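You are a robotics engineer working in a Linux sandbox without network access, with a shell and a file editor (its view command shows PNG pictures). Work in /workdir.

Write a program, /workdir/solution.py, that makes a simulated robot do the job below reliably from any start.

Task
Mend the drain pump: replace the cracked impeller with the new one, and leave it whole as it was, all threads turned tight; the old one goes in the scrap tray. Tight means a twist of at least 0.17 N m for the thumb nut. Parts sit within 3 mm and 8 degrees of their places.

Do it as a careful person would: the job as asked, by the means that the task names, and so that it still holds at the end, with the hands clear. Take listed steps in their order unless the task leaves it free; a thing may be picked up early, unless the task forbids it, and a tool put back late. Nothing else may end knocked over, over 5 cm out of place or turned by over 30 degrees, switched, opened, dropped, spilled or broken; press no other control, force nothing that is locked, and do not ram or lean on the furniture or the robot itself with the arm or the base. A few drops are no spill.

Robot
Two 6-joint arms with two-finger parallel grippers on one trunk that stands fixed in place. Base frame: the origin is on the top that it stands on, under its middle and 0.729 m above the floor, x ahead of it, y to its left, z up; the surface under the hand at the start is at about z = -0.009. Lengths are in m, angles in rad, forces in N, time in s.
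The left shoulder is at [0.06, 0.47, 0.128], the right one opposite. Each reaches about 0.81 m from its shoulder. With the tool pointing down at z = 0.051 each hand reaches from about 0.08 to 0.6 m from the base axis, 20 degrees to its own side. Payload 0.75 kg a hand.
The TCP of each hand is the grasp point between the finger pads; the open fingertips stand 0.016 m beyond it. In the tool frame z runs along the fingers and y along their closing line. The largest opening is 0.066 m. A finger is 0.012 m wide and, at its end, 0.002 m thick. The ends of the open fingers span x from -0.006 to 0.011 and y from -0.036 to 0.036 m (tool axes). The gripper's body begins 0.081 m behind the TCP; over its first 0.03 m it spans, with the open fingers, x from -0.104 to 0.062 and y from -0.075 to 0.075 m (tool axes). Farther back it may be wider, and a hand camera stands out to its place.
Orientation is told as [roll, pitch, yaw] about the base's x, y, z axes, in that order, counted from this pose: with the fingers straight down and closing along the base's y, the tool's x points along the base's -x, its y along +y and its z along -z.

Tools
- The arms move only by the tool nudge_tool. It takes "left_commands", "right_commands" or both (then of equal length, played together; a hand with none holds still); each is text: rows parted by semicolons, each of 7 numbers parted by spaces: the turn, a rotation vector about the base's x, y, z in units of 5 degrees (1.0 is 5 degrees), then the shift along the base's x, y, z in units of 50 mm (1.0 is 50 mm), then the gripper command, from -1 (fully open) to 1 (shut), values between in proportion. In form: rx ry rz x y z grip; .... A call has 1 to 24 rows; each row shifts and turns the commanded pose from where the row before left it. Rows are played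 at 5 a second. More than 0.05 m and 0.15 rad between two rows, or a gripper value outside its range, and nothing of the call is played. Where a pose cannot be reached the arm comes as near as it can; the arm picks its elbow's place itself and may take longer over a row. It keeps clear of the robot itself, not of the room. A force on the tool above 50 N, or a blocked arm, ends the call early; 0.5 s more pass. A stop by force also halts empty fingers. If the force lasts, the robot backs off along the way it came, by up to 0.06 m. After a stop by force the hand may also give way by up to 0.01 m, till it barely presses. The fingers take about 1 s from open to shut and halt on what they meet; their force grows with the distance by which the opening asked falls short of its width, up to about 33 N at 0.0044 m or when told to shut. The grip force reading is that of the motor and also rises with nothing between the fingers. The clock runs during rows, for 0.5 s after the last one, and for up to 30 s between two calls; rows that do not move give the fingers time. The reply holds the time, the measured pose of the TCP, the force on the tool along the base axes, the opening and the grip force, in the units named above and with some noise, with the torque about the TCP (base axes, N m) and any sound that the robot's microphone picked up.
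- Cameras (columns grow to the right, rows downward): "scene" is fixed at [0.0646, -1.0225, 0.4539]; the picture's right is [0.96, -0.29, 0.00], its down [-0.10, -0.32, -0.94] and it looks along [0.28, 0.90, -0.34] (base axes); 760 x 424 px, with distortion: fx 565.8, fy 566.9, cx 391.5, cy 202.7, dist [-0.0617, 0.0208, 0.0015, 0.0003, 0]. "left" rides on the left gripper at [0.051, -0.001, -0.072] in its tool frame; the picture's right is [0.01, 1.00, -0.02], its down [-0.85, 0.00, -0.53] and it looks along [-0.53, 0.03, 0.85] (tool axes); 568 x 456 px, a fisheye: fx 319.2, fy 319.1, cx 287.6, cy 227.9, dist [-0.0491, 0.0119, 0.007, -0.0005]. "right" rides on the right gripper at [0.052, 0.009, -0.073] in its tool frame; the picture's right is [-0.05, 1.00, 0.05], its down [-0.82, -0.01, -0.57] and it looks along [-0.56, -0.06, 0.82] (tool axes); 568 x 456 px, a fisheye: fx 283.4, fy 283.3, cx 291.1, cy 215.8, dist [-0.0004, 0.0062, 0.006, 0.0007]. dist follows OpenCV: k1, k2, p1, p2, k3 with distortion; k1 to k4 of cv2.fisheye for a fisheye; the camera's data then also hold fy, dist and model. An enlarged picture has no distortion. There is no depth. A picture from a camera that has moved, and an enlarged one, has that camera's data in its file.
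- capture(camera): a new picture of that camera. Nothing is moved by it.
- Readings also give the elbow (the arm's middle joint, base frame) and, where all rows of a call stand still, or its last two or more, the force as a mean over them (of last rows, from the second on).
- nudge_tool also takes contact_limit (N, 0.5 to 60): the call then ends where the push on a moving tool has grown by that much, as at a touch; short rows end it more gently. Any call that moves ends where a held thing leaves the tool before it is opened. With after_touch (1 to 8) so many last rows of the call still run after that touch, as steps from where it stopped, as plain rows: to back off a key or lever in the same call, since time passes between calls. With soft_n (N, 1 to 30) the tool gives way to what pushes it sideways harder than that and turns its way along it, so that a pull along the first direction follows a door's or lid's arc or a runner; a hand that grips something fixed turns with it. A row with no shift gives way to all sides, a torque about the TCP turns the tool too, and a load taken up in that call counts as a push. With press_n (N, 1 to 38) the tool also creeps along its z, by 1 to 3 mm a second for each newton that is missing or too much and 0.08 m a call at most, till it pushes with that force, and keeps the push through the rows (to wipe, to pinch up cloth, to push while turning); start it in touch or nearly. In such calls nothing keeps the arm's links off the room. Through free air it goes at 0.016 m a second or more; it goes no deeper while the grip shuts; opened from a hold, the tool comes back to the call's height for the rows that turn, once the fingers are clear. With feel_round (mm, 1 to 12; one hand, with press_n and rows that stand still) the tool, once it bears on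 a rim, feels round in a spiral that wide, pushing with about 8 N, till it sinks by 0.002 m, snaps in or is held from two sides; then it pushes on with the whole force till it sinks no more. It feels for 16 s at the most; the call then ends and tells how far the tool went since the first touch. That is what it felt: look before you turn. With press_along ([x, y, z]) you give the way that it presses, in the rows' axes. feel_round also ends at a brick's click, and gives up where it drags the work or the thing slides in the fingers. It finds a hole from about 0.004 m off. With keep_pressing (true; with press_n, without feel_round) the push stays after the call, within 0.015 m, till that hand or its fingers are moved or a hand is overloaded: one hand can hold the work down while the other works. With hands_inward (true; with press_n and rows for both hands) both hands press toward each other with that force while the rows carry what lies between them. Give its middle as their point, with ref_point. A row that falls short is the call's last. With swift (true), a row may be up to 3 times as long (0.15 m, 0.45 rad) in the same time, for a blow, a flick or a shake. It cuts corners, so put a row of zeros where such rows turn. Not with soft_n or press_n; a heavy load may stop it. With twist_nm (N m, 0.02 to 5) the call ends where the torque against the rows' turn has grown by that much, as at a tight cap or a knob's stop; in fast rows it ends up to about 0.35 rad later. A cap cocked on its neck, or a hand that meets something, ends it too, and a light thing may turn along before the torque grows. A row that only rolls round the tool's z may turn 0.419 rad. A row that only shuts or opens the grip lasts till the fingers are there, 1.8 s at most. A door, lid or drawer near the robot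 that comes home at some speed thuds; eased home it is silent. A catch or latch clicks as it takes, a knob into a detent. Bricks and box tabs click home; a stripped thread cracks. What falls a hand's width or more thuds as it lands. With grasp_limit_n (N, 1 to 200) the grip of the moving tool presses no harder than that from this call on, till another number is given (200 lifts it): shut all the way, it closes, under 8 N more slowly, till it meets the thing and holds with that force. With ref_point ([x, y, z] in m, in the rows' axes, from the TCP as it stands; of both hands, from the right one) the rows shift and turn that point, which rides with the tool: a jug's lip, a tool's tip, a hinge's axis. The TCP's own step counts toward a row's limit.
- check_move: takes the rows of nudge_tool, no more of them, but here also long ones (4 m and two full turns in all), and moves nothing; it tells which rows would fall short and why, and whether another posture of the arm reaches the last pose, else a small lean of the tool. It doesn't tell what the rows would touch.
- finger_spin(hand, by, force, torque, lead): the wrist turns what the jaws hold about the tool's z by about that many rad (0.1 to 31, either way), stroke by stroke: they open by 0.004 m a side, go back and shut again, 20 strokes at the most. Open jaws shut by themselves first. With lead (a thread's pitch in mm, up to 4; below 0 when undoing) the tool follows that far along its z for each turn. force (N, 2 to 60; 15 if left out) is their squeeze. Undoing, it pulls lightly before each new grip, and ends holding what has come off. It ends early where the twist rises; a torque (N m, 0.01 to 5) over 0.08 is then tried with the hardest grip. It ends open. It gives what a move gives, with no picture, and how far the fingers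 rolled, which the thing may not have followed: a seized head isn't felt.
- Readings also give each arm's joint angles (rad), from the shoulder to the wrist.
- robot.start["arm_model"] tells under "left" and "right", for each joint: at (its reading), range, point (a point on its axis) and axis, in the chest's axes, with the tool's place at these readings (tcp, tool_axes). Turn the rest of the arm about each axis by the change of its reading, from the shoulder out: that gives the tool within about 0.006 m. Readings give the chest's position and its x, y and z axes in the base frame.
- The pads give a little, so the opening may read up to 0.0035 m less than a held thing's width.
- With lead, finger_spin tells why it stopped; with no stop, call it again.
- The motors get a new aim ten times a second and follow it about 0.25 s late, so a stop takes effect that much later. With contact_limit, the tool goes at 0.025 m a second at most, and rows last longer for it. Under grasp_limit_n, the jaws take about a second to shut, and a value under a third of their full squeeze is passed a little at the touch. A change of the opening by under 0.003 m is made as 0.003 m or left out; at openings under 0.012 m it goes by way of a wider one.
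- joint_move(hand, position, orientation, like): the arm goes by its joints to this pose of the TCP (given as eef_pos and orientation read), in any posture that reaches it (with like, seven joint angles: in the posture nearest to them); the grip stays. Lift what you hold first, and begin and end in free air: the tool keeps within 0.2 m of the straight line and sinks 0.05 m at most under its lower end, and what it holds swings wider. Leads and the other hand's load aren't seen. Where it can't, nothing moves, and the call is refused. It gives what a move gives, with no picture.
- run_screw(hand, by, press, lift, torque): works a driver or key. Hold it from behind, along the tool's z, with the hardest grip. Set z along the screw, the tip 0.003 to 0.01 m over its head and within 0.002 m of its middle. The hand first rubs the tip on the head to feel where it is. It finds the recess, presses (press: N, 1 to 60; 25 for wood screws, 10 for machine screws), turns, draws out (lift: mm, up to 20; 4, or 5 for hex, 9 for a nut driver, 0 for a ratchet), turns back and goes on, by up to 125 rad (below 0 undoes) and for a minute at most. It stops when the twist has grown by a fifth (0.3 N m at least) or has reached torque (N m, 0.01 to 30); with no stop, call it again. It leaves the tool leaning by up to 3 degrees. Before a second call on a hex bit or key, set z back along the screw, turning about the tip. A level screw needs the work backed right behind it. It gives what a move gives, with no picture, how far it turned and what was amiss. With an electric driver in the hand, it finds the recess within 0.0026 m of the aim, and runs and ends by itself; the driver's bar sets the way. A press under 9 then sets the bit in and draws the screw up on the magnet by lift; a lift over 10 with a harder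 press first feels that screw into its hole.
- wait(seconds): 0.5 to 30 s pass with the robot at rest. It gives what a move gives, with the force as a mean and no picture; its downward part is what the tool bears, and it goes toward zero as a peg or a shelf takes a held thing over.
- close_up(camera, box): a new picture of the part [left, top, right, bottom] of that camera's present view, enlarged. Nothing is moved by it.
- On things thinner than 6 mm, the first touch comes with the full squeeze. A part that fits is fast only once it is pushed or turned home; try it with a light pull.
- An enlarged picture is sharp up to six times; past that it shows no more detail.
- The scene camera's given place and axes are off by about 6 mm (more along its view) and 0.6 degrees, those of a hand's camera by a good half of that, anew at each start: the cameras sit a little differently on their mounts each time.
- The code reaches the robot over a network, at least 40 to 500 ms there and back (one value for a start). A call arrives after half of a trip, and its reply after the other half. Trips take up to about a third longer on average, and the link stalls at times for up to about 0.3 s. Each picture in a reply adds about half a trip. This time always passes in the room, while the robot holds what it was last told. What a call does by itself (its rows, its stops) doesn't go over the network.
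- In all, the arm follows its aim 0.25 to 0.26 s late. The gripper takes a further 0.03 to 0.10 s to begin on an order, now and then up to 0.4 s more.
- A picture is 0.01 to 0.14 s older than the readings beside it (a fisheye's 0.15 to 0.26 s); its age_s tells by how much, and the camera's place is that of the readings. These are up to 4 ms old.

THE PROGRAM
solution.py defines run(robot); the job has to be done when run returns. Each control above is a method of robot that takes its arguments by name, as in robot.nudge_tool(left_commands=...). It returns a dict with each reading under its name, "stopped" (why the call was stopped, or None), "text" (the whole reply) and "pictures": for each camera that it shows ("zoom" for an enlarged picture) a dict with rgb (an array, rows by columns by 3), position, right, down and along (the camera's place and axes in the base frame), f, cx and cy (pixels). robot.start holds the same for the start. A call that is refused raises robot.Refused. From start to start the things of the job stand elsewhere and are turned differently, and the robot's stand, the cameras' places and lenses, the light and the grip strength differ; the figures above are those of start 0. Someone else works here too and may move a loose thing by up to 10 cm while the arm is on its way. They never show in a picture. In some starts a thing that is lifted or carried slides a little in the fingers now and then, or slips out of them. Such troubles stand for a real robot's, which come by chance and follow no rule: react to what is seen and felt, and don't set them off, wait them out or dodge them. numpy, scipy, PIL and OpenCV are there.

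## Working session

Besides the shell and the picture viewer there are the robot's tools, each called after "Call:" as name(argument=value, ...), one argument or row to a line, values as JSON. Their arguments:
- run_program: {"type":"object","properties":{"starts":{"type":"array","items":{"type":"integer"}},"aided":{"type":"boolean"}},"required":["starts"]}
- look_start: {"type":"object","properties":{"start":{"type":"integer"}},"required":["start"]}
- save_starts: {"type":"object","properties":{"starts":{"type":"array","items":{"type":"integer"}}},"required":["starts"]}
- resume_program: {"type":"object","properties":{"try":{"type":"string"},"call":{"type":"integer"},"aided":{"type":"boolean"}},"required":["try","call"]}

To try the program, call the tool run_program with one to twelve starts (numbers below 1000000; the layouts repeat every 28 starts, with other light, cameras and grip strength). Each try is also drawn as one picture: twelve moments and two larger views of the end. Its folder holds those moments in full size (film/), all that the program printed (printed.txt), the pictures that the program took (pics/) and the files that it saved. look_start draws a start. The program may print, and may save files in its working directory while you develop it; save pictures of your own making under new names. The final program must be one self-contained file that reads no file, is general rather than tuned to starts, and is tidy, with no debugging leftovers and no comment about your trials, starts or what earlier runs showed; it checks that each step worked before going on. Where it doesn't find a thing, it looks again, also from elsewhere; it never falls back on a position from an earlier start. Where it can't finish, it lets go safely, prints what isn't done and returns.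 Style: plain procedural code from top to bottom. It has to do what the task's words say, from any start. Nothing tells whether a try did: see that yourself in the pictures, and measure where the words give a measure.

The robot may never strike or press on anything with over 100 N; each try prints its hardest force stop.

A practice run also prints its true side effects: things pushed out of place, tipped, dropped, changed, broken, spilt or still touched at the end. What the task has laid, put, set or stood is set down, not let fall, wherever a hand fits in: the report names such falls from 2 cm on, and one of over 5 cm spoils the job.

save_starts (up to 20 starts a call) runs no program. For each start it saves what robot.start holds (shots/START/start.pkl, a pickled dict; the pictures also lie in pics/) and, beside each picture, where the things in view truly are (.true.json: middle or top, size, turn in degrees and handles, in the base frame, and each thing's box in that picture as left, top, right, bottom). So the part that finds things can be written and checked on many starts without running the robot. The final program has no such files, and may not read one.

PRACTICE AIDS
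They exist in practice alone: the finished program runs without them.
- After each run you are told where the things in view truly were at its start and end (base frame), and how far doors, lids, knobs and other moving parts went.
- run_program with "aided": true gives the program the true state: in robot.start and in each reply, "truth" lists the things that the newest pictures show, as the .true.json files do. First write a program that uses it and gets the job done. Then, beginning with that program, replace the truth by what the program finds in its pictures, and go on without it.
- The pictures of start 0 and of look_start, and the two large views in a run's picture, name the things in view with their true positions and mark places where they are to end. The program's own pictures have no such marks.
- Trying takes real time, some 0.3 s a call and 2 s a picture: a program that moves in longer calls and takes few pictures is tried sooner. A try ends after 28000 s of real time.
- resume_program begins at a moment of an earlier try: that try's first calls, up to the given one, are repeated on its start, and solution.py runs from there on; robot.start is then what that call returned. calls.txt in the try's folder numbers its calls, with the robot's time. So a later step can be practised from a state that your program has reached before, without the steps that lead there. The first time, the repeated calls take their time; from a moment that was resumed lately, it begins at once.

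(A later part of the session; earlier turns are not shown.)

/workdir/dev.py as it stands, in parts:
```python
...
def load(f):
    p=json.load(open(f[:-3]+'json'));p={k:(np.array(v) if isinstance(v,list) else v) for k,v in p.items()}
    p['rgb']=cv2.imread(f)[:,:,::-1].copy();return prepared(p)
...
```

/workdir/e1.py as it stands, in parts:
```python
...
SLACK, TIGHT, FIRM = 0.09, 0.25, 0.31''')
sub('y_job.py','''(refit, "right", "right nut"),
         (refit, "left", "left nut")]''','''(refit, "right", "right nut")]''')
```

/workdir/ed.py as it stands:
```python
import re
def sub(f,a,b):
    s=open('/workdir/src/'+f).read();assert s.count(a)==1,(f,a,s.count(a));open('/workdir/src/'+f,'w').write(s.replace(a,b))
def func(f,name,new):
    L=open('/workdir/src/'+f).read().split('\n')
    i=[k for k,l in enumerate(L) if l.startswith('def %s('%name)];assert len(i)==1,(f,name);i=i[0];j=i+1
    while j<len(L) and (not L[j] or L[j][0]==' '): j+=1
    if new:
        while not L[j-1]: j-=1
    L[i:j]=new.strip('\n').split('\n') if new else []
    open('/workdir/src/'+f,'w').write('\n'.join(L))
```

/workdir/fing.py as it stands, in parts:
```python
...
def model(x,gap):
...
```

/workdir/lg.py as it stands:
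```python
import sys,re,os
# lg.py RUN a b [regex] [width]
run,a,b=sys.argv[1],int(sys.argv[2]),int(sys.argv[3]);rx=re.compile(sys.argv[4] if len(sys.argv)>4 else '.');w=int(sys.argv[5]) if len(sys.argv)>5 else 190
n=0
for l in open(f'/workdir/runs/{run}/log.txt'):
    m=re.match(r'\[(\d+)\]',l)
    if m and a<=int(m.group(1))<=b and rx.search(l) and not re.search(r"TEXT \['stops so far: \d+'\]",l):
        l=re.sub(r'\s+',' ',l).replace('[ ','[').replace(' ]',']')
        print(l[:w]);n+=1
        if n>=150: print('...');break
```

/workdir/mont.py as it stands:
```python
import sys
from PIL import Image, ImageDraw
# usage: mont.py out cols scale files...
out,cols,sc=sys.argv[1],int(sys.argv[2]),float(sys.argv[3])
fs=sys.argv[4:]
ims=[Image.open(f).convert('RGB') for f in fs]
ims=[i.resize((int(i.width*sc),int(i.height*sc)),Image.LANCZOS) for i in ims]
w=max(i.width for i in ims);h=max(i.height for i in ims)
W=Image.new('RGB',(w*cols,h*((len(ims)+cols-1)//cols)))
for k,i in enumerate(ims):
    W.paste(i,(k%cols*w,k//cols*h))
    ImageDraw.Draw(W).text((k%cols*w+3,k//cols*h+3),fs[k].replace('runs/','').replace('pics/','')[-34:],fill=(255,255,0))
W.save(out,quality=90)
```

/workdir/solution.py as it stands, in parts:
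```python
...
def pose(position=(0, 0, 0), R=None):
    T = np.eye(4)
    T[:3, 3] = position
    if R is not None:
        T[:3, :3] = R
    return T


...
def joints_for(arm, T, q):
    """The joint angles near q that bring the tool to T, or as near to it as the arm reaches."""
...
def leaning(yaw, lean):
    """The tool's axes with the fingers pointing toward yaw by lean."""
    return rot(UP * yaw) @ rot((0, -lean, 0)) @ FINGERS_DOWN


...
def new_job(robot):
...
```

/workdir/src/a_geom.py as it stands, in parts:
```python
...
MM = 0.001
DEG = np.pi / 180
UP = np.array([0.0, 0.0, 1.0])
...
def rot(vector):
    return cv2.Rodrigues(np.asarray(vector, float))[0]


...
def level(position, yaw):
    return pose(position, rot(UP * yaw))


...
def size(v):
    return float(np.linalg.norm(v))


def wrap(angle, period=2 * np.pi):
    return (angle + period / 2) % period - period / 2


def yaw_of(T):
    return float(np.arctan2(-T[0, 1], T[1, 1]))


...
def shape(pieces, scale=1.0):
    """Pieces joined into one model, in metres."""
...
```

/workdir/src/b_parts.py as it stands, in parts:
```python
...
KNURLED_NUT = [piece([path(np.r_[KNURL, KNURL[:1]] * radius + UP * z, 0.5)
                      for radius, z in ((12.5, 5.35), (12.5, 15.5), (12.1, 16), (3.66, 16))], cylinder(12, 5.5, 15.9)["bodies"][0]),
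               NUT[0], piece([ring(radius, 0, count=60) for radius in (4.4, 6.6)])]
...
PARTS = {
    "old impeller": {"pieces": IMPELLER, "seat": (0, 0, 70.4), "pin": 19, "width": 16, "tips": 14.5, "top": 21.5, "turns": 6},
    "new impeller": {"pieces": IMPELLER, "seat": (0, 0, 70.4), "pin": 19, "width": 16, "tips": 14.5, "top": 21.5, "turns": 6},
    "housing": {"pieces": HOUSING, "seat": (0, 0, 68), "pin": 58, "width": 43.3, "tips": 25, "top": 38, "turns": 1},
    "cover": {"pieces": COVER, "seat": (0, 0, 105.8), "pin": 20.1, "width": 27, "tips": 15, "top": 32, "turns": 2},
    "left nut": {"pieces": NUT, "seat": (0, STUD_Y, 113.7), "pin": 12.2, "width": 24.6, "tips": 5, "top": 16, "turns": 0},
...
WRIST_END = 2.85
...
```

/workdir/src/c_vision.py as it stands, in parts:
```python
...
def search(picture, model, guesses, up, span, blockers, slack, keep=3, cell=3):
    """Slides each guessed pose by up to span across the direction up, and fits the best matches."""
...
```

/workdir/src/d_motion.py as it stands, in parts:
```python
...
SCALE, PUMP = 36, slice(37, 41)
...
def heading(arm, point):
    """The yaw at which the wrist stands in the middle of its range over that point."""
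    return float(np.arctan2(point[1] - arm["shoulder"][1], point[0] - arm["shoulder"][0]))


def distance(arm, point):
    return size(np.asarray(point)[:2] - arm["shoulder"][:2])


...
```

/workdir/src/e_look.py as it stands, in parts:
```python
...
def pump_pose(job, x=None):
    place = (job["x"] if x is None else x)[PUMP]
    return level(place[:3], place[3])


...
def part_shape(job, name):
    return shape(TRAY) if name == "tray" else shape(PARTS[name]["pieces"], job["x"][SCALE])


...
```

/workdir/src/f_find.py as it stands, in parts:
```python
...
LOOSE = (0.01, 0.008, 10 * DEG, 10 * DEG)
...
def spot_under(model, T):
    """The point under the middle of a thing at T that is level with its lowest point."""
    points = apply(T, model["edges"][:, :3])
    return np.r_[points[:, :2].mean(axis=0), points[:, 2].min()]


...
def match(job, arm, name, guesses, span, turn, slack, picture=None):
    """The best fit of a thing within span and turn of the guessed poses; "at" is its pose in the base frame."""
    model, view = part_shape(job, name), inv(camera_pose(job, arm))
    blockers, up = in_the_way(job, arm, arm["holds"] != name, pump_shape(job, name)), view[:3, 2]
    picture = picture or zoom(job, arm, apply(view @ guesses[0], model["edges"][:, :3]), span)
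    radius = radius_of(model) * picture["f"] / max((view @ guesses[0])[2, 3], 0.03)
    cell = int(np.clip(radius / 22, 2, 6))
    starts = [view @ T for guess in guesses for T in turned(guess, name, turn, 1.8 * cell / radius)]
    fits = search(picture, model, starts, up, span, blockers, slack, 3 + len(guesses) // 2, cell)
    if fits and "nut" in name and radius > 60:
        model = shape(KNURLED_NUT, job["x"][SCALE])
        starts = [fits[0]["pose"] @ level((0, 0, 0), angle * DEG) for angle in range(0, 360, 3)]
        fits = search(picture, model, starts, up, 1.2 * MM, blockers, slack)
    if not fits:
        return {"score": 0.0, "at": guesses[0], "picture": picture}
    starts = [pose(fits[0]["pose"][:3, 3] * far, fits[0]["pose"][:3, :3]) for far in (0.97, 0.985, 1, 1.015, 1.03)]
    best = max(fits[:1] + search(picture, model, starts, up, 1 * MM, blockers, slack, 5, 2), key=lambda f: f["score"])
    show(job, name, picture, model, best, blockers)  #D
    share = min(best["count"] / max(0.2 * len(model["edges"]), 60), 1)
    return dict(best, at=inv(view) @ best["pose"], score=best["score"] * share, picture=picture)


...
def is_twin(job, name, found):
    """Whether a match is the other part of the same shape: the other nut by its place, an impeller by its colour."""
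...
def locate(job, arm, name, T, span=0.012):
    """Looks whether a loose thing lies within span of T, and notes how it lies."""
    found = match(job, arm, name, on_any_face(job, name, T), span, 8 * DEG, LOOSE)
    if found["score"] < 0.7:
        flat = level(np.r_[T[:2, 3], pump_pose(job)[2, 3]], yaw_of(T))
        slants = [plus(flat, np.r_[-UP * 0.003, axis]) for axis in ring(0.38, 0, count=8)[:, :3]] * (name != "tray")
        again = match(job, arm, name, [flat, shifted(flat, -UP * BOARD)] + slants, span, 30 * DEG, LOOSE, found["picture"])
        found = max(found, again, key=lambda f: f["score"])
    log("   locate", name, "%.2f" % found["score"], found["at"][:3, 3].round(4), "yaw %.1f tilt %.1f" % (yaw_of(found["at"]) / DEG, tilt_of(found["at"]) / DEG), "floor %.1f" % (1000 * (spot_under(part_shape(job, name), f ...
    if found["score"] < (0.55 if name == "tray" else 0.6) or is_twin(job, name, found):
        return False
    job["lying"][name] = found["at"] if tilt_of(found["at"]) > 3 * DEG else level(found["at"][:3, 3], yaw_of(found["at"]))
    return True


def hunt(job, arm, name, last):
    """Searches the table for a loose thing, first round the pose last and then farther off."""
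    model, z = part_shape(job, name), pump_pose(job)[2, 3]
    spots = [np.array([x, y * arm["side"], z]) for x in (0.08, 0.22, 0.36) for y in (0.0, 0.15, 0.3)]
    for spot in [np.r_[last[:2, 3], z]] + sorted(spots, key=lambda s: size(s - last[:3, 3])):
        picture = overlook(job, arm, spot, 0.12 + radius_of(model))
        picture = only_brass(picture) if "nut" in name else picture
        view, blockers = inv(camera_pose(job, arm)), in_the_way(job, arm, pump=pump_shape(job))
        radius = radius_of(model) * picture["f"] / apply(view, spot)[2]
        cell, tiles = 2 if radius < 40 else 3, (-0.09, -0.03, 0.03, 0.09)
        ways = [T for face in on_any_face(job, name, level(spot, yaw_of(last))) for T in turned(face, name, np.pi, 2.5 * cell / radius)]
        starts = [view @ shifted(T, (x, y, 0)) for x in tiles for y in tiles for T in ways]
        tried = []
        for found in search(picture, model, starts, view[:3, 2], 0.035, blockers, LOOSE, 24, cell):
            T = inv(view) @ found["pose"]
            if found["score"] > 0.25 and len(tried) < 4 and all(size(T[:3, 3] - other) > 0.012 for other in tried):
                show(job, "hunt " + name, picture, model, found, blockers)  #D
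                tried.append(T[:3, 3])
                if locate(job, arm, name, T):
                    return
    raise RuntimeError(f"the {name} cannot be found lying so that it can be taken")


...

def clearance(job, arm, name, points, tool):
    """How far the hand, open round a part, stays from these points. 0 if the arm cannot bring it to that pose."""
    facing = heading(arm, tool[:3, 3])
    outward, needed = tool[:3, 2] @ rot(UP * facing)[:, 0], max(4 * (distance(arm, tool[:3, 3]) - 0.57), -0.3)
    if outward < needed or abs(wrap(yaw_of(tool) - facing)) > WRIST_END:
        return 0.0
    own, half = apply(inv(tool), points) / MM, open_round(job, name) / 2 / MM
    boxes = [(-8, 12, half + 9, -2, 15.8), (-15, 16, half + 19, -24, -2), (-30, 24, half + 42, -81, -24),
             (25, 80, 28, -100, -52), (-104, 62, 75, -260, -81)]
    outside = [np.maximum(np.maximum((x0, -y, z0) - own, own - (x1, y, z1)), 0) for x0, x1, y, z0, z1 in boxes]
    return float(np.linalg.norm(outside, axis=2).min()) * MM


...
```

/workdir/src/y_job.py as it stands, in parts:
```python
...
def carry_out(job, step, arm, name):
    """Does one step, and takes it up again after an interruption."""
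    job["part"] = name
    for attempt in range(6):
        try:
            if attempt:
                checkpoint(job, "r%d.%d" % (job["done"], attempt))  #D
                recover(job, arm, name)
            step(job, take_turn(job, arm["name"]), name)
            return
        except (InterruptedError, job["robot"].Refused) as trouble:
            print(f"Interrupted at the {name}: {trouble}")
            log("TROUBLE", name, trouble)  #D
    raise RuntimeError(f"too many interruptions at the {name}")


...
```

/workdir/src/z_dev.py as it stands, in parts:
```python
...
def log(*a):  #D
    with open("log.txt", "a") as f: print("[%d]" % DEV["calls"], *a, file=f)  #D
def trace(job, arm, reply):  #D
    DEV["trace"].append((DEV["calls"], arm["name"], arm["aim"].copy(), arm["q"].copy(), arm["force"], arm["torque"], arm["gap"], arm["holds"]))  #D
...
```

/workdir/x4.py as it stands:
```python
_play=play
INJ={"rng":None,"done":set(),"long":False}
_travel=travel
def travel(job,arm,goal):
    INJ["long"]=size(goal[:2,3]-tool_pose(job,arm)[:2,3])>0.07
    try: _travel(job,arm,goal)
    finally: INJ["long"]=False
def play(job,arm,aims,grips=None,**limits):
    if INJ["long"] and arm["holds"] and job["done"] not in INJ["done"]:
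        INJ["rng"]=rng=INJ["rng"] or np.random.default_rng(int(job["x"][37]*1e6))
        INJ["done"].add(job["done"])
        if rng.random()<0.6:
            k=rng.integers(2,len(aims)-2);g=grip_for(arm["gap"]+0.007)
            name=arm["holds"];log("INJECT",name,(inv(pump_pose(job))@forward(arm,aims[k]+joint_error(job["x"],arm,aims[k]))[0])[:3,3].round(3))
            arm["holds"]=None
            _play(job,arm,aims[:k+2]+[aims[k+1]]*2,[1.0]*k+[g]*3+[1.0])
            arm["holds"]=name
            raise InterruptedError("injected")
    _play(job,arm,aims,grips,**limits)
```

View /workdir/v/a.jpg

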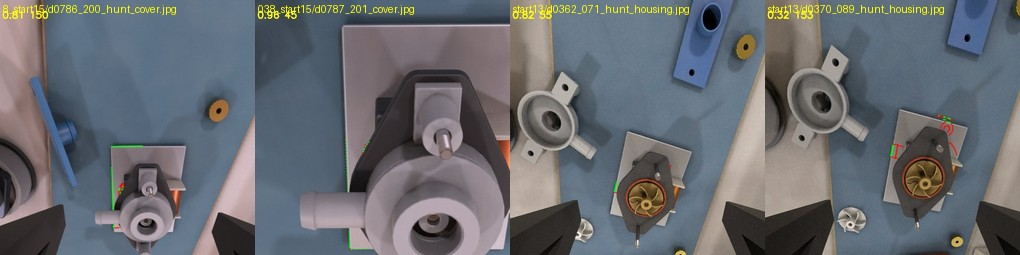

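```bash
cd /workdir && python3 - <<'E'
import re,glob,numpy as np,solution as S
D={}
for f in glob.glob('runs/03[358]_start*/log.txt'):
    last=None
    for l in open(f):
        m=re.search(r'saw \S+ score (\S+) (\d+)',l)
        if m: last=int(m.group(2))
        m=re.search(r'locate ([a-z ]+) (\d\.\d+)',l)
        if m and float(m.group(2))>.7 and '038' not in f: D.setdefault(m.group(1),[]).append(last)
for k,v in D.items():
    n=len(S.shape(S.TRAY if k=='tray' else S.KNURLED_NUT if 'nut' in k else S.PARTS[k]['pieces'])['edges']);print(k,n,(np.sort(v)[:6]/n).round(2))
from scipy.spatial import ConvexHull
for k in('cover','housing','new impeller'):
    P=S.shape(S.PARTS[k]['pieces'])['edges'][:,:3];c={'cover':(0,0,.006),'housing':(-.004,0,.016),'new impeller':(0,0,.006)}[k]
    h=ConvexHull(P);out=set()
    for e,s in zip(h.equations,h.simplices):
        p=c-e[:3]*(e[:3]@c+e[3]);w=np.linalg.lstsq(np.r_[P[s].T,np.ones((1,3))*.01],np.r_[p,.01],rcond=None)[0]
        if (w>-1e-6).all(): out.add((round(np.degrees(np.arccos(-e[2]))),round(np.degrees(np.arctan2(e[1],e[0]))/5)*5))
    print(k,sorted(out)[:14])
E
```

```text
new impeller 550 [0.42 0.66 0.71 0.72 0.73 0.73]
tray 284 [0.33 0.38 0.38 0.4  0.41 0.41]
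left nut 676 [0.66 0.66 0.66 0.66 0.66 0.66]
right nut 676 [0.66 0.66 0.66 0.66 0.66 0.66]
cover 624 [0.59 0.59 0.59 0.59 0.59 0.6 ]
housing 1005 [0.66 0.66 0.66 0.67 0.67 0.68]
old impeller 550 [0.72 0.72 0.72 0.73 0.74 0.74]
cover [(0, -180), (90, -180), (90, -90), (90, 0), (90, 90), (115, -180), (115, 0), (152, -140), (152, -40), (152, 40), (152, 140), (154, -135), (154, -45), (154, 45)]
housing [(0, -180), (90, -180), (90, -25), (90, -15), (90, -10), (90, -5), (90, 0), (90, 5), (90, 10), (90, 15), (90, 25), (96, -90), (96, 90), (180, 0)]
new impeller [(0, 0), (148, -145), (148, -85), (148, -25), (148, 35), (148, 95), (148, 155), (149, -85), (149, -30), (149, 95), (149, 150), (150, -150), (150, 30), (151, -140)]
```

```bash
cd /workdir && python3 - <<'E'
from ed import *
sub('f_find.py','''    share = min(best["count"] / max(0.2 * len(model["edges"]), 60), 1)
''','''    in_the_open = name != "tray" and slack == LOOSE
    share = min(best["count"] / max((0.45 if in_the_open else 0.2) * len(model["edges"]), 60), 1)
''')
sub('f_find.py','''if found["score"] > 0.25 and len(tried)''','''if found["score"] * found["count"] > 0.08 * len(model["edges"]) and len(tried)''')
E
sed 's/if rng.random()<0.6:/if rng.random()<{0:1,1:1,8:.5,9:.5}.get(job["done"],0):/' x4.py > x5.py; python3 build.py x5.py; sed -n '/^def hunt/,/^def see_hold/p' src/f_find.py | tail -14
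```

```text
        ways = [T for face in on_any_face(job, name, level(spot, yaw_of(last))) for T in turned(face, name, np.pi, 2.5 * cell / radius)]
        starts = [view @ shifted(T, (x, y, 0)) for x in tiles for y in tiles for T in ways]
        tried = []
        for found in search(picture, model, starts, view[:3, 2], 0.035, blockers, LOOSE, 24, cell):
            T = inv(view) @ found["pose"]
            if found["score"] * found["count"] > 0.08 * len(model["edges"]) and len(tried) < 4 and all(size(T[:3, 3] - other) > 0.012 for other in tried):
                show(job, "hunt " + name, picture, model, found, blockers)  #D
                tried.append(T[:3, 3])
                if locate(job, arm, name, T):
                    return
    raise RuntimeError(f"the {name} cannot be found lying so that it can be taken")


def see_hold(job, arm):
```

Call:
run_program(
  starts=[21,22,23,25,26,7],
  aided=true,
)

```text
start 21: the program ran to its end; ended at 483 s after 292 calls; force stops 0; side effects: none; picture: runs/039_start21/film.png
truly, at the start (base frame, m): new impeller middle [0.207, -0.15, 0.013], turned 24.0 degrees; pump housing middle [0.263, -0.014, 0.089], turned -76.0 degrees; inlet cover middle [0.279, -0.01, 0.123], turned -76.0 degrees; thumb nut middle [0.267, 0.04, 0.123], turned -76.0 degrees; thumb nut middle [0.291, -0.06, 0.123], turned -76.0 degrees; scrap top [0.356, -0.149, 0.006], turned -175.0 degrees; pump motor middle [0.284, -0.009, 0.065], turned -76.0 degrees; scrap tray middle [0.356, -0.149, 0.013], turned -175.0 degrees; pump repair board middle [0.279, -0.01, -0.003], turned -76.0 degrees; leaflet middle [0.608, -0.303, 0.123], turned -77.0 degrees; iron heat dial middle [0.764, 0.112, 0.232], turned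 to 0.0 degrees (shut 0.0, open 270.0); iron middle [0.76, 0.127, 0.228], turned -76.0 degrees
truly, at the end (base frame, m): new impeller middle [0.207, -0.15, 0.013], turned 24.0 degrees; pump housing middle [0.263, -0.013, 0.089], turned -75.0 degrees; inlet cover middle [0.279, -0.008, 0.124], turned -75.0 degrees; thumb nut middle [0.343, 0.157, 0.01], turned -179.0 degrees; thumb nut middle [0.293, -0.058, 0.123], turned -75.0 degrees; scrap top [0.356, -0.149, 0.006], turned -175.0 degrees; scrap tray middle [0.356, -0.149, 0.013], turned -175.0 degrees; pump motor middle [0.284, -0.007, 0.065], turned -75.0 degrees; pump repair board middle [0.279, -0.01, -0.003], turned -76.0 degrees
truly, parts that move: iron heat dial turns from 0 (shut) to 270 (open) degrees: 0 at the start, 0 to 0 on the way, 0 at the end
Interrupted at the left nut: injected
Interrupted at the left nut: the left hand did not reach its aim
Interrupted at the left nut: the left hand did not reach its aim
Interrupted at the left nut: the left hand did not reach its aim
Interrupted at the left nut: the left hand did not reach its aim
Interrupted at the left nut: stopped in row 4 (left hand): the held thing left the tool; the commanded pose is now the measured one
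Stopped: too many interruptions at the left nut. Not done: lay aside the left nut, lay aside the right nut, lay aside the cover, lay aside the housing, scrap the old impeller, refit the new impeller, refit the housing, refit the cover, refit the left nut, refit the right nut

start 22: the program ran to its end; ended at 1637 s after 1042 calls; force stops 0; side effects: none; picture: runs/039_start22/film.png
truly, at the start (base frame, m): new impeller middle [0.12, -0.151, 0.015], turned 131.0 degrees; pump housing middle [0.215, -0.012, 0.089], turned -92.0 degrees; inlet cover middle [0.231, -0.013, 0.123], turned -92.0 degrees; thumb nut middle [0.234, 0.038, 0.123], turned -92.0 degrees; thumb nut middle [0.229, -0.063, 0.123], turned -92.0 degrees; scrap top [0.281, -0.243, 0.009], turned 102.0 degrees; pump motor middle [0.236, -0.013, 0.066], turned -92.0 degrees; leaflet middle [0.479, -0.392, 0.126], turned -89.0 degrees; scrap tray middle [0.281, -0.243, 0.016], turned 102.0 degrees; pump repair board middle [0.223, -0.03, -0.001], turned -90.0 degrees; cream pillowcase middle [0.72, -0.415, 0.156], its own corners [[0.602, -0.231, 0.153], [0.602, -0.238, 0.155], [0.6, -0.237, 0.157], [0.609, -0.233, 0.157]], 28% lying open; ironing board middle [0.723, -0.319, -0.288], turned -90.0 degrees; iron heat dial middle [0.723, -0.024, 0.227], turned to 0.0 degrees (shut 0.0, open 270.0); iron middle [0.723, -0.01, 0.223], turned -90.0 degrees
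truly, at the end (base frame, m): new impeller middle [0.237, -0.013, 0.083], turned 148.0 degrees; pump housing middle [0.221, -0.012, 0.089], turned -92.0 degrees; inlet cover middle [0.237, -0.013, 0.123], turned -92.0 degrees; thumb nut middle [0.239, 0.038, 0.123], turned 135.0 degrees; thumb nut middle [0.235, -0.063, 0.123], turned -91.0 degrees; cracked impeller middle [0.274, -0.245, 0.019], turned -77.0 degrees; scrap top [0.284, -0.247, 0.009], turned 103.0 degrees; scrap tray middle [0.284, -0.247, 0.016], turned 103.0 degrees; leaflet middle [0.479, -0.392, 0.126], turned -89.0 degrees; pump motor middle [0.242, -0.013, 0.066], turned -92.0 degrees; pump repair board middle [0.223, -0.03, -0.001], turned -90.0 degrees
truly, parts that move: iron heat dial turns from 0 (shut) to 270 (open) degrees: 0 at the start, 0 to 0 on the way, 0 at the end
Interrupted at the left nut: injected
Interrupted at the right nut: injected
Interrupted at the left nut: injected
Interrupted at the right nut: injected
The new impeller is in, the pump is closed with both nuts tight, and the old impeller lies in the tray.

start 23: the program ran to its end; ended at 1774 s after 1087 calls; force stops 0; side effects: none; picture: runs/039_start23/film.png
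truly, at the start (base frame, m): new impeller middle [0.15, -0.089, 0.014], turned 95.0 degrees; pump housing middle [0.202, 0.013, 0.088], turned -69.0 degrees; inlet cover middle [0.217, 0.019, 0.123], turned -69.0 degrees; thumb nut middle [0.199, 0.067, 0.123], turned -69.0 degrees; thumb nut middle [0.235, -0.028, 0.123], turned -69.0 degrees; scrap top [0.342, -0.229, 0.007], turned 101.0 degrees; scrap tray middle [0.342, -0.229, 0.014], turned 101.0 degrees; pump motor middle [0.222, 0.021, 0.065], turned -69.0 degrees; pump repair board middle [0.224, 0.002, -0.003], turned -80.0 degrees; leaflet middle [0.535, -0.307, 0.124], turned -80.0 degrees; canning jar middle [0.332, -0.436, 0.048], turned 43.0 degrees; iron heat dial middle [0.716, 0.095, 0.235], turned to 0.0 degrees (shut 0.0, open 270.0); iron middle [0.713, 0.11, 0.232], turned -80.0 degrees; foam seal can middle [0.359, 0.512, 0.087], turned -96.0 degrees
truly, at the end (base frame, m): new impeller middle [0.21, 0.02, 0.083], turned 104.0 degrees; pump housing middle [0.195, 0.017, 0.088], turned -75.0 degrees; inlet cover middle [0.211, 0.021, 0.123], turned -75.0 degrees; thumb nut middle [0.198, 0.07, 0.123], turned 86.0 degrees; thumb nut middle [0.224, -0.029, 0.123], turned 175.0 degrees; cracked impeller middle [0.335, -0.226, 0.018], turned -78.0 degrees; scrap top [0.342, -0.23, 0.007], turned 101.0 degrees; canning jar middle [0.332, -0.436, 0.048], turned 43.0 degrees; scrap tray middle [0.342, -0.23, 0.014], turned 101.0 degrees; foam seal can middle [0.359, 0.512, 0.087], turned -96.0 degrees; pump motor middle [0.215, 0.022, 0.065], turned -75.0 degrees; leaflet middle [0.535, -0.307, 0.124], turned -80.0 degrees; pump repair board middle [0.224, 0.002, -0.003], turned -80.0 degrees
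truly, parts that move: iron heat dial turns from 0 (shut) to 270 (open) degrees: 0 at the start, 0 to 0 on the way, 0 at the end
Interrupted at the left nut: injected
Interrupted at the left nut: stopped in row 22 (left hand): the held thing left the tool; the commanded pose is now the measured one
Interrupted at the right nut: injected
Interrupted at the left nut: injected
Interrupted at the right nut: injected
The new impeller is in, the pump is closed with both nuts tight, and the old impeller lies in the tray.

start 25: the program ran to its end; ended at 708 s after 382 calls; force stops 0; side effects: none; picture: runs/039_start25/film.png
truly, at the start (base frame, m): new impeller middle [0.144, -0.192, 0.013], turned -112.0 degrees; pump housing middle [0.222, -0.037, 0.086], turned -81.0 degrees; inlet cover middle [0.238, -0.034, 0.12], turned -81.0 degrees; thumb nut middle [0.23, 0.016, 0.12], turned -81.0 degrees; thumb nut middle [0.246, -0.084, 0.12], turned -81.0 degrees; scrap top [0.327, -0.274, 0.006], turned 96.0 degrees; pump motor middle [0.242, -0.033, 0.063], turned -81.0 degrees; scrap tray middle [0.327, -0.274, 0.013], turned 96.0 degrees; pump repair board middle [0.241, -0.022, -0.004], turned -84.0 degrees; leaflet middle [0.525, -0.353, 0.123], turned -84.0 degrees
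truly, at the end (base frame, m): new impeller middle [0.142, -0.191, 0.013], turned -112.0 degrees; pump housing middle [0.219, -0.034, 0.086], turned -80.0 degrees; inlet cover middle [0.236, -0.031, 0.12], turned -80.0 degrees; thumb nut middle [0.314, 0.12, 0.01], turned 120.0 degrees; thumb nut middle [0.358, -0.134, 0.01], turned -119.0 degrees; scrap top [0.326, -0.274, 0.006], turned 96.0 degrees; scrap tray middle [0.326, -0.274, 0.013], turned 96.0 degrees; leaflet middle [0.49, -0.384, 0.123], turned -111.0 degrees; stain remover bottle middle [0.385, 0.517, 0.106], turned 37.0 degrees; pump motor middle [0.239, -0.03, 0.063], turned -80.0 degrees; pump repair board middle [0.24, -0.022, -0.004], turned -84.0 degrees
truly, parts that move: iron heat dial turns from 0 (shut) to 270 (open) degrees: 0 at the start, 0 to 0 on the way, 0 at the end
Interrupted at the left nut: injected
Interrupted at the right nut: injected
Interrupted at the right nut: the fingers met something above the right nut
Interrupted at the right nut: the fingers met something above the right nut
Interrupted at the right nut: the fingers met something above the right nut
Interrupted at the right nut: the fingers met something above the right nut
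Interrupted at the right nut: the fingers met something above the right nut
Stopped: too many interruptions at the right nut. Not done: lay aside the right nut, lay aside the cover, lay aside the housing, scrap the old impeller, refit the new impeller, refit the housing, refit the cover, refit the left nut, refit the right nut

start 26: the program ran to its end; ended at 1418 s after 926 calls; force stops 0; side effects: none; picture: runs/039_start26/film.png
truly, at the start (base frame, m): new impeller middle [0.106, -0.045, 0.014], turned 133.0 degrees; pump housing middle [0.206, -0.023, 0.087], turned -88.0 degrees; inlet cover middle [0.222, -0.023, 0.12], turned -88.0 degrees; thumb nut middle [0.22, 0.027, 0.12], turned -88.0 degrees; thumb nut middle [0.224, -0.072, 0.12], turned -88.0 degrees; scrap top [0.291, -0.271, 0.008], turned 88.0 degrees; wood glue bottle middle [0.359, 0.452, 0.067], turned -1.0 degrees; scrap tray middle [0.291, -0.271, 0.015], turned 88.0 degrees; pump motor middle [0.227, -0.023, 0.064], turned -88.0 degrees; leaflet middle [0.474, -0.39, 0.125], turned -87.0 degrees; pump repair board middle [0.207, -0.031, -0.002], turned -88.0 degrees
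truly, at the end (base frame, m): pump housing middle [0.207, -0.021, 0.087], turned -92.0 degrees; inlet cover middle [0.222, -0.021, 0.12], turned -91.0 degrees; thumb nut middle [0.224, 0.028, 0.12], turned 76.0 degrees; thumb nut middle [0.222, -0.071, 0.12], turned 140.0 degrees; cracked impeller middle [0.285, -0.268, 0.018], turned -91.0 degrees; scrap top [0.29, -0.271, 0.008], turned 88.0 degrees; scrap tray middle [0.29, -0.271, 0.015], turned 88.0 degrees; wood glue bottle middle [0.359, 0.452, 0.067], turned -1.0 degrees; leaflet middle [0.474, -0.39, 0.125], turned -87.0 degrees; pump motor middle [0.228, -0.022, 0.064], turned -91.0 degrees; pump repair board middle [0.207, -0.031, -0.002], turned -88.0 degrees
truly, parts that move: iron heat dial turns from 0 (shut) to 270 (open) degrees: 0 at the start, 0 to 0 on the way, 0 at the end
Interrupted at the left nut: injected
Interrupted at the right nut: injected
Interrupted at the right nut: injected
The new impeller is in, the pump is closed with both nuts tight, and the old impeller lies in the tray.

start 7: the program ran to its end; ended at 1614 s after 1008 calls; force stops 0; side effects: none; picture: runs/039_start7/film.png
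truly, at the start (base frame, m): new impeller middle [0.151, -0.211, 0.02], turned -173.0 degrees; pump housing middle [0.201, -0.048, 0.095], turned -102.0 degrees; inlet cover middle [0.217, -0.051, 0.129], turned -102.0 degrees; thumb nut middle [0.228, -0.001, 0.129], turned -102.0 degrees; thumb nut middle [0.207, -0.101, 0.129], turned -102.0 degrees; scrap top [0.264, -0.269, 0.013], turned -87.0 degrees; leaflet middle [0.469, -0.407, 0.131], turned -91.0 degrees; laundry detergent middle [0.418, 0.483, 0.141], turned -168.0 degrees; scrap tray middle [0.264, -0.269, 0.02], turned -87.0 degrees; cream pillowcase middle [0.709, -0.435, 0.161], its own corners [[0.595, -0.249, 0.158], [0.595, -0.256, 0.16], [0.593, -0.255, 0.162], [0.601, -0.251, 0.162]], 28% lying open; pump motor middle [0.222, -0.052, 0.071], turned -102.0 degrees; ironing board middle [0.714, -0.339, -0.283], turned -91.0 degrees; orange t-shirt middle [0.229, -0.707, 0.024], its own corners (two of the hem, then the upper outer ends) [[0.247, -0.715, -0.001], [0.214, -0.656, -0.001], [0.193, -0.619, 0.003], [0.294, -0.78, -0.001]], the middle of its top edge [0.231, -0.592, -0.001], 24% lying open; pump repair board middle [0.22, -0.04, 0.004], turned -91.0 degrees
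truly, at the end (base frame, m): pump housing middle [0.21, -0.045, 0.095], turned -107.0 degrees; inlet cover middle [0.227, -0.05, 0.129], turned -108.0 degrees; thumb nut middle [0.242, -0.002, 0.129], turned -7.0 degrees; thumb nut middle [0.211, -0.099, 0.129], turned 147.0 degrees; cracked impeller middle [0.255, -0.267, 0.024], turned -86.0 degrees; scrap top [0.263, -0.269, 0.013], turned -87.0 degrees; scrap tray middle [0.263, -0.269, 0.02], turned -87.0 degrees; laundry detergent middle [0.418, 0.483, 0.141], turned -168.0 degrees; pump motor middle [0.231, -0.052, 0.071], turned -108.0 degrees; leaflet middle [0.469, -0.407, 0.131], turned -91.0 degrees; pump repair board middle [0.22, -0.041, 0.004], turned -91.0 degrees
Interrupted at the left nut: injected
Interrupted at the right nut: injected
Interrupted at the left nut: injected
Interrupted at the right nut: injected
The new impeller is in, the pump is closed with both nuts tight, and the old impeller lies in the tray.
```

```bash
cd /workdir && python3 lg.py 039_start21 120 300 'locate|way|place|TROUBLE|shut.*gap 0.02[01]|out of reach' 130 | head -24; python3 lg.py 039_start25 200 300 'INJECT|locate|way|creep.*-[23][0-9]\.|TROUBLE' 110 | tail -12;  python3 lg.py 039_start23 100 190 'INJECT|locate|way|place|TROUBLE|hold' 110 | head -12
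```

```text
[136] TROUBLE left nut injected 
[151] locate left nut 0.71 [0.2573 0.1972 0.0182] yaw -81.5 tilt 179.2 floor -1.6 
[151] way left nut -12.1 turn -0.04 lean -2.50 roll -0.01 
[154] locate left nut 0.74 [0.2546 0.1972 0.0176] yaw -62.0 tilt 179.9 floor -2.1 
[161] TEXT nudge_tool ["left hand out of reach, approached as far as the arm can: row 1 (row 1: the arm can't take that pose from 
[161] TROUBLE left nut the left hand did not reach its aim 
[176] locate left nut 0.59 [0.148 0.3034 -0.0051] yaw 101.3 tilt 92.6 floor -22.0 
[177] locate left nut 0.75 [0.2588 0.1988 0.0177] yaw -80.5 tilt 179.2 floor -2.1 
[177] way left nut -12.1 turn 0.03 lean -2.50 roll 0.00 
[180] locate left nut 0.82 [0.2572 0.1989 0.0173] yaw -80.7 tilt 180.0 floor -2.4 
[186] TEXT nudge_tool ["left hand out of reach, approached as far as the arm can: row 1 (row 1: the arm can't take that pose from 
[186] TROUBLE left nut the left hand did not reach its aim 
[192] TEXT nudge_tool ["left hand out of reach, approached as far as the arm can: row 1 (row 1: the arm can't take that pose from 
[192] TROUBLE left nut the left hand did not reach its aim 
[198] TEXT nudge_tool ["left hand out of reach, approached as far as the arm can: row 1 (row 1: the arm can't take that pose from 
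[198] TROUBLE left nut the left hand did not reach its aim 
[213] locate left nut 0.55 [0.1509 0.3035 -0.0106] yaw 101.9 tilt 92.3 floor -27.4 
[214] locate left nut 0.78 [0.2592 0.1984 0.0182] yaw -80.5 tilt 179.3 floor -1.7 
[214] way left nut -12.1 turn 0.08 lean -2.50 roll 0.00 
[217] locate left nut 0.82 [0.2575 0.1989 0.0173] yaw -80.8 tilt 180.0 floor -2.4 
[232] place left nut [0.008 0.231 0.016] tilt 106 turn -0.9 lean -0.66 
[244] locate left nut 0.63 [0.2275 0.2117 0.0147] yaw -118.3 tilt 90.1 floor -1.5 
[244] way left nut -1.3 turn -1.07 lean -1.00 roll -0.02 
[247] locate left nut 0.80 [0.2268 0.2131 0.0135] yaw -118.8 tilt 90.2 floor -2.8 
[267] INJECT right nut [0.013 -0.063 0.187] 
[268] TROUBLE right nut injected 
[284] locate right nut 0.76 [0.3566 -0.1354 0.0203] yaw -29.3 tilt 179.5 floor -0.3 
[284] way right nut -13.8 turn -0.98 lean 2.60 roll -0.00 
[287] locate right nut 0.79 [0.3599 -0.137 0.0216] yaw -29.9 tilt 179.6 floor 1.0 
[291] creep [3.1 -11. -43.9 -29.2 36.8 -21.3] behind 5.4 F [-10.6 1.1 22.8] 
[291] TROUBLE right nut the fingers met something above the right nut 
[126] hold left nut [0.1 -0.2 -0.3 3.2 30.1 -2.7] 
[126] INJECT left nut [0.023 0.071 0.184] 
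[127] TROUBLE left nut injected 
[145] locate left nut 0.55 [0.2157 0.2332 0.0144] yaw -85.8 tilt 90.7 floor -3.5 
[146] locate left nut 0.57 [0.215 0.2333 0.0244] yaw 95.4 tilt 88.0 floor 6.8 
[147] locate left nut 0.57 [0.215 0.2333 0.0243] yaw -86.7 tilt 87.9 floor 6.8 
[148] locate left nut 0.54 [0.2158 0.2332 0.0141] yaw -85.8 tilt 90.7 floor -3.8 
[151] locate left nut 0.30 [0.1616 -0.0793 0.0133] yaw -14.8 tilt 22.4 floor 5.3 
[152] locate left nut 0.35 [0.1402 -0.083 0.0211] yaw -12.5 tilt 89.2 floor 3.4 
[153] locate left nut 0.36 [0.1732 -0.0779 0.0387] yaw 169.4 tilt 93.4 floor 20.0 
[156] locate left nut 0.31 [0.0437 0.2335 0.0163] yaw -169.3 tilt 85.0 floor -1.0 
[157] locate left nut 0.38 [0.0487 0.2249 0.0336] yaw -8.6 tilt 82.1 floor 16.6 
```

```bash
cd /workdir && python3 lg.py 039_start21 161 161 'out of reach' 420; python3 - <<'E'
import pickle,numpy as np
np.set_printoptions(precision=2,suppress=True)
for k,n,aim,q,F,M,gap,h in pickle.load(open('runs/039_start21/trace.pkl','rb')):
    if k in(153,160,161,186): print(k,aim,q,F)
E
python3 lg.py 039_start21 248 280 'locate|way|place|TROUBLE|shut|hold' 100;python3 lg.py 039_start23 157 215 'locate left nut 0.[6-9]|way|place|TROUBLE|shut|hold' 100 | head -8; python3 mont.py v/a.jpg 4 0.5 $(ls runs/039_start23/d0145*nut.jpg | head -1) $(ls runs/039_start21/d0176*nut.jpg | head -1) runs/039_start25/film/08*.png
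```

```text
[161] TEXT nudge_tool ["left hand out of reach, approached as far as the arm can: row 1 (row 1: the arm can't take that pose from this posture; short by 0.015 m and 0.07 rad)"] 
153 [ 0.91 -0.19  2.58  0.44  0.13 -0.53] [ 0.91 -0.19  2.58  0.43  0.14 -0.52] [ 0.1 -0.3  1.7]
160 [ 0.91 -0.06  2.63  3.03  0.05 -3.03] [ 0.93 -0.07  2.6   1.26  0.   -1.27] [ 1.3 -5.3  1.5]
161 [ 0.9  -0.08  2.65 -3.03  0.09  3.03] [ 0.93 -0.07  2.61  1.26  0.   -1.27] [ 3.5 -7.6  2.2]
186 [ 0.97 -0.06  2.61 -3.03  0.04  3.03] [ 0.94 -0.07  2.6  -1.02  0.03  1.01] [-0.3  0.6  0. ]
[254] * shut left tip [7.7 237.4 7.3] lean [-21.9 -21.7] F [1.7 0.7 4.] M [-0.02 0.03 -0.11] gap 0.0
[256] hold left nut [-0.3 -0.8 -0.1 -30.6 4.3 -7.7] 
[258] place left nut [0.013 0.243 0.002] tilt 19 turn -0.9 lean -0.66 
[260] hold left nut [-0.1 -0. 0.3 1.9 -0.2 -1.2] 
[270] locate left nut 0.64 [0.2323 0.2275 0.0032] yaw -95.2 tilt 1.2 floor -0.9 
[270] way left nut 12.0 turn 0.00 lean -0.00 roll 0.00 
[273] locate left nut 0.88 [0.2323 0.2288 0.0024] yaw -95.3 tilt 0.1 floor -1.6 
[280] * shut left tip [14.2 244. 2.8] lean [0. 0.5] F [0.9 -0.4 2.5] M [0.04 0.08 0.] gap 0.0236 lea
[180] locate left nut 0.61 [0.216 0.234 0.0163] yaw -86.7 tilt 90.4 floor -1.6 
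[180] way left nut -1.4 turn -0.51 lean -1.00 roll -0.09 
[183] locate left nut 0.81 [0.2141 0.2324 0.0158] yaw -87.2 tilt 90.3 floor -2.1 
[191] * shut left tip [80.1 203.4 8.] lean [-14. -28.4] F [0.2 1.6 0.6] M [0.01 0.02 0.04] gap 0.022
[193] hold left nut [-0.5 -0.2 0. 26.4 -5.4 -12.5] 
[195] place left nut [-0.047 0.264 0.002] tilt 20 turn 0.6 lean -0.66 
[196] TROUBLE left nut stopped in row 22 (left hand): the held thing left the tool; the commanded po
[211] locate left nut 0.67 [0.1391 0.2233 0.0059] yaw 43.1 tilt 0.5 floor 0.1 
```

View /workdir/v/a.jpg

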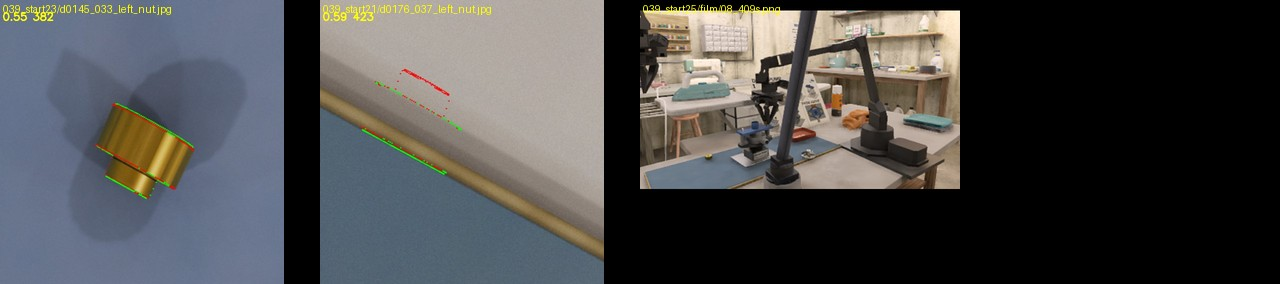

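```bash
cd /workdir && python3 - <<'E'
import pickle,numpy as np,glob,types
import solution as S
o=[]
for d in sorted(glob.glob('runs/03[359]_start*')):
    t=pickle.load(open(d+'/trace.pkl','rb'));m=min(t,key=lambda r:r[3][4]);o.append('%s:%.2f%s'%(d.split('start')[1],m[3][4],m[1][0]))
print(*o)
r=types.SimpleNamespace(start=pickle.load(open('shots/0/start.pkl','rb')))
job=S.new_job(r);arm=job['arms']['right']
for z in (0.02,0.05):
  out=[]
  for d in (0.15,0.2,0.25,0.3,0.35,0.4):
    p=np.r_[arm['shoulder'][:2]+d*np.array([np.cos(1),np.sin(1)]),z]
    for lean in np.arange(0,0.9,0.02):
        q=S.joints_for(arm,S.pose(p,S.leaning(1,lean)),np.array([1,0.3,1.3,0,1.6,0]))
        if q[4]<0.2 or q[2]>3.05: break
    out.append('%.2f:%.2f'%(d,np.sin(lean)))
  print(z,*out)
E
```

```text
0:0.66r 11:0.57r 17:0.58r 19:0.66l 2:0.82r 24:0.64r 4:0.53l 9:0.54r 57:0.75r 59:0.63l 61:0.60r 62:0.83r 63:0.71r 64:0.65r 66:0.82l 68:0.43r 69:0.80r 71:0.85l 72:0.64r 74:0.70r 21:0.00l 22:0.03l 23:0.48r 25:1.07l 26:0.54r 7:0.12l
0.02 0.15:0.48 0.20:0.51 0.25:0.46 0.30:0.46 0.35:0.48 0.40:0.51
0.05 0.15:0.61 0.20:0.67 0.25:0.58 0.30:0.55 0.35:0.55 0.40:0.56
```

```bash
cd /workdir && python3 - <<'E'
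from ed import *
sub('f_find.py','''def clearance(job, arm, name, points, tool):
    """How far the hand, open round a part, stays from these points. 0 if the arm cannot bring it to that pose."""
    facing = heading(arm, tool[:3, 3])
    outward, needed = tool[:3, 2] @ rot(UP * facing)[:, 0], max(4 * (distance(arm, tool[:3, 3]) - 0.57), -0.3)
    if outward < needed or abs(wrap(yaw_of(tool) - facing)) > WRIST_END:
        return 0.0
''','''def within_reach(arm, tool):
    """Whether the arm takes a pose at the table with its wrist bent, and without leaning out over what stands behind the board."""
    place, fingers, facing = tool[:3, 3], tool[:3, 2], heading(arm, tool[:3, 3])
    return (fingers @ rot(UP * facing)[:, 0] > max(4 * (distance(arm, place) - 0.57), -0.3)
            and size(fingers - leaning(facing, 0.7)[:, 2]) > 0.27 and abs(wrap(yaw_of(tool) - facing)) < WRIST_END
            and (fingers[0] > -0.1 or place[0] - 0.2 * fingers[0] < 0.35))


def clearance(job, arm, name, points, tool):
    """How far the hand, open round a part, stays from these points; 0 for a pose that is not within reach."""
    if not within_reach(arm, tool):
        return 0.0
''')
sub('f_find.py','''        model = shape(KNURLED_NUT, job["x"][SCALE])
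        starts = [fits[0]["pose"] @ level((0, 0, 0), angle * DEG) for angle in range(0, 360, 3)]
        fits = search(picture, model, starts, up, 1.2 * MM, blockers, slack)
''','''        knurled = shape(KNURLED_NUT, job["x"][SCALE])
        starts = [fits[0]["pose"] @ level((0, 0, 0), angle * DEG) for angle in range(0, 360, 3)]
        finer = search(picture, knurled, starts, up, 1.2 * MM, blockers, slack)
        if radius > 90 or finer and finer[0]["score"] > fits[0]["score"]:
            model, fits = knurled, finer
''')
sub('f_find.py','''    if found["score"] < (0.55 if name == "tray" else 0.6) or is_twin(job, name, found):''','''    height = spot_under(part_shape(job, name), found["at"])[2] - pump_pose(job)[2, 3]
    if found["score"] < (0.55 if name == "tray" else 0.6) or abs(height) > 0.02 or is_twin(job, name, found):''')
sub('f_find.py','''            if found["score"] * found["count"] > 0.08 * len(model["edges"]) and len(tried) < 4 and all(size(T[:3, 3] - other) > 0.012 for other in tried):''','''            likely = found["score"] * found["count"] > 0.08 * len(model["edges"])
            if likely and len(tried) < 4 and all(size(T[:3, 3] - other) > 0.012 for other in tried):''')
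sub('y_job.py','for attempt in range(6)','for attempt in range(8)')
E
grep -h "locate .* 0\.[6-9]" runs/03[89]_start*/log.txt | sed 's/.*locate //' | awk '{n=$1 $2; sub(/[0-9.]+/,"",n); f=$NF; if(!(n in a)||f<a[n])a[n]=f; if(!(n in b)||f>b[n])b[n]=f} END{for(k in a)print k,a[k],b[k]}'; python3 - <<'E'
import glob,re
v=[]
for f in glob.glob('/workdir/runs/03[35]_start*/log.txt'):
    z=None
    for l in open(f):
        m=re.search(r'learn.*pump \[(.*?)\]',l)
        if m: z=float(m.group(1).split()[2])
        m=re.search(r'locate tray 0\.[6-9]\d \[(.*?)\]',l)
        if m: v.append(round((float(m.group(1).split()[2])-z)*1000))
print(min(v),max(v))
E
python3 build.py final; python3 build.py
```

```text
rightnut -8.9 10.5
newimpeller -1.9 0.5
leftnut -12.0 24.3
oldimpeller -1.5 4.4
cover -11.2 3.3
housing -0.7 13.5
tray 1.9 21.3
-22 7
unused globals []
```

```bash
cd /workdir && python3 - <<'E'
from ed import *
sub('f_find.py','''    if found["score"] < (0.55 if name == "tray" else 0.6) or abs(height) > 0.02 or is_twin(job, name, found):''','''    if found["score"] < 0.6 or name in PARTS and abs(height) > 0.02 or is_twin(job, name, found):''')
E
python3 build.py; cp -r src bak/src_040; cp solution.py bak/sol_040.py
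```

```text
(no output)
```

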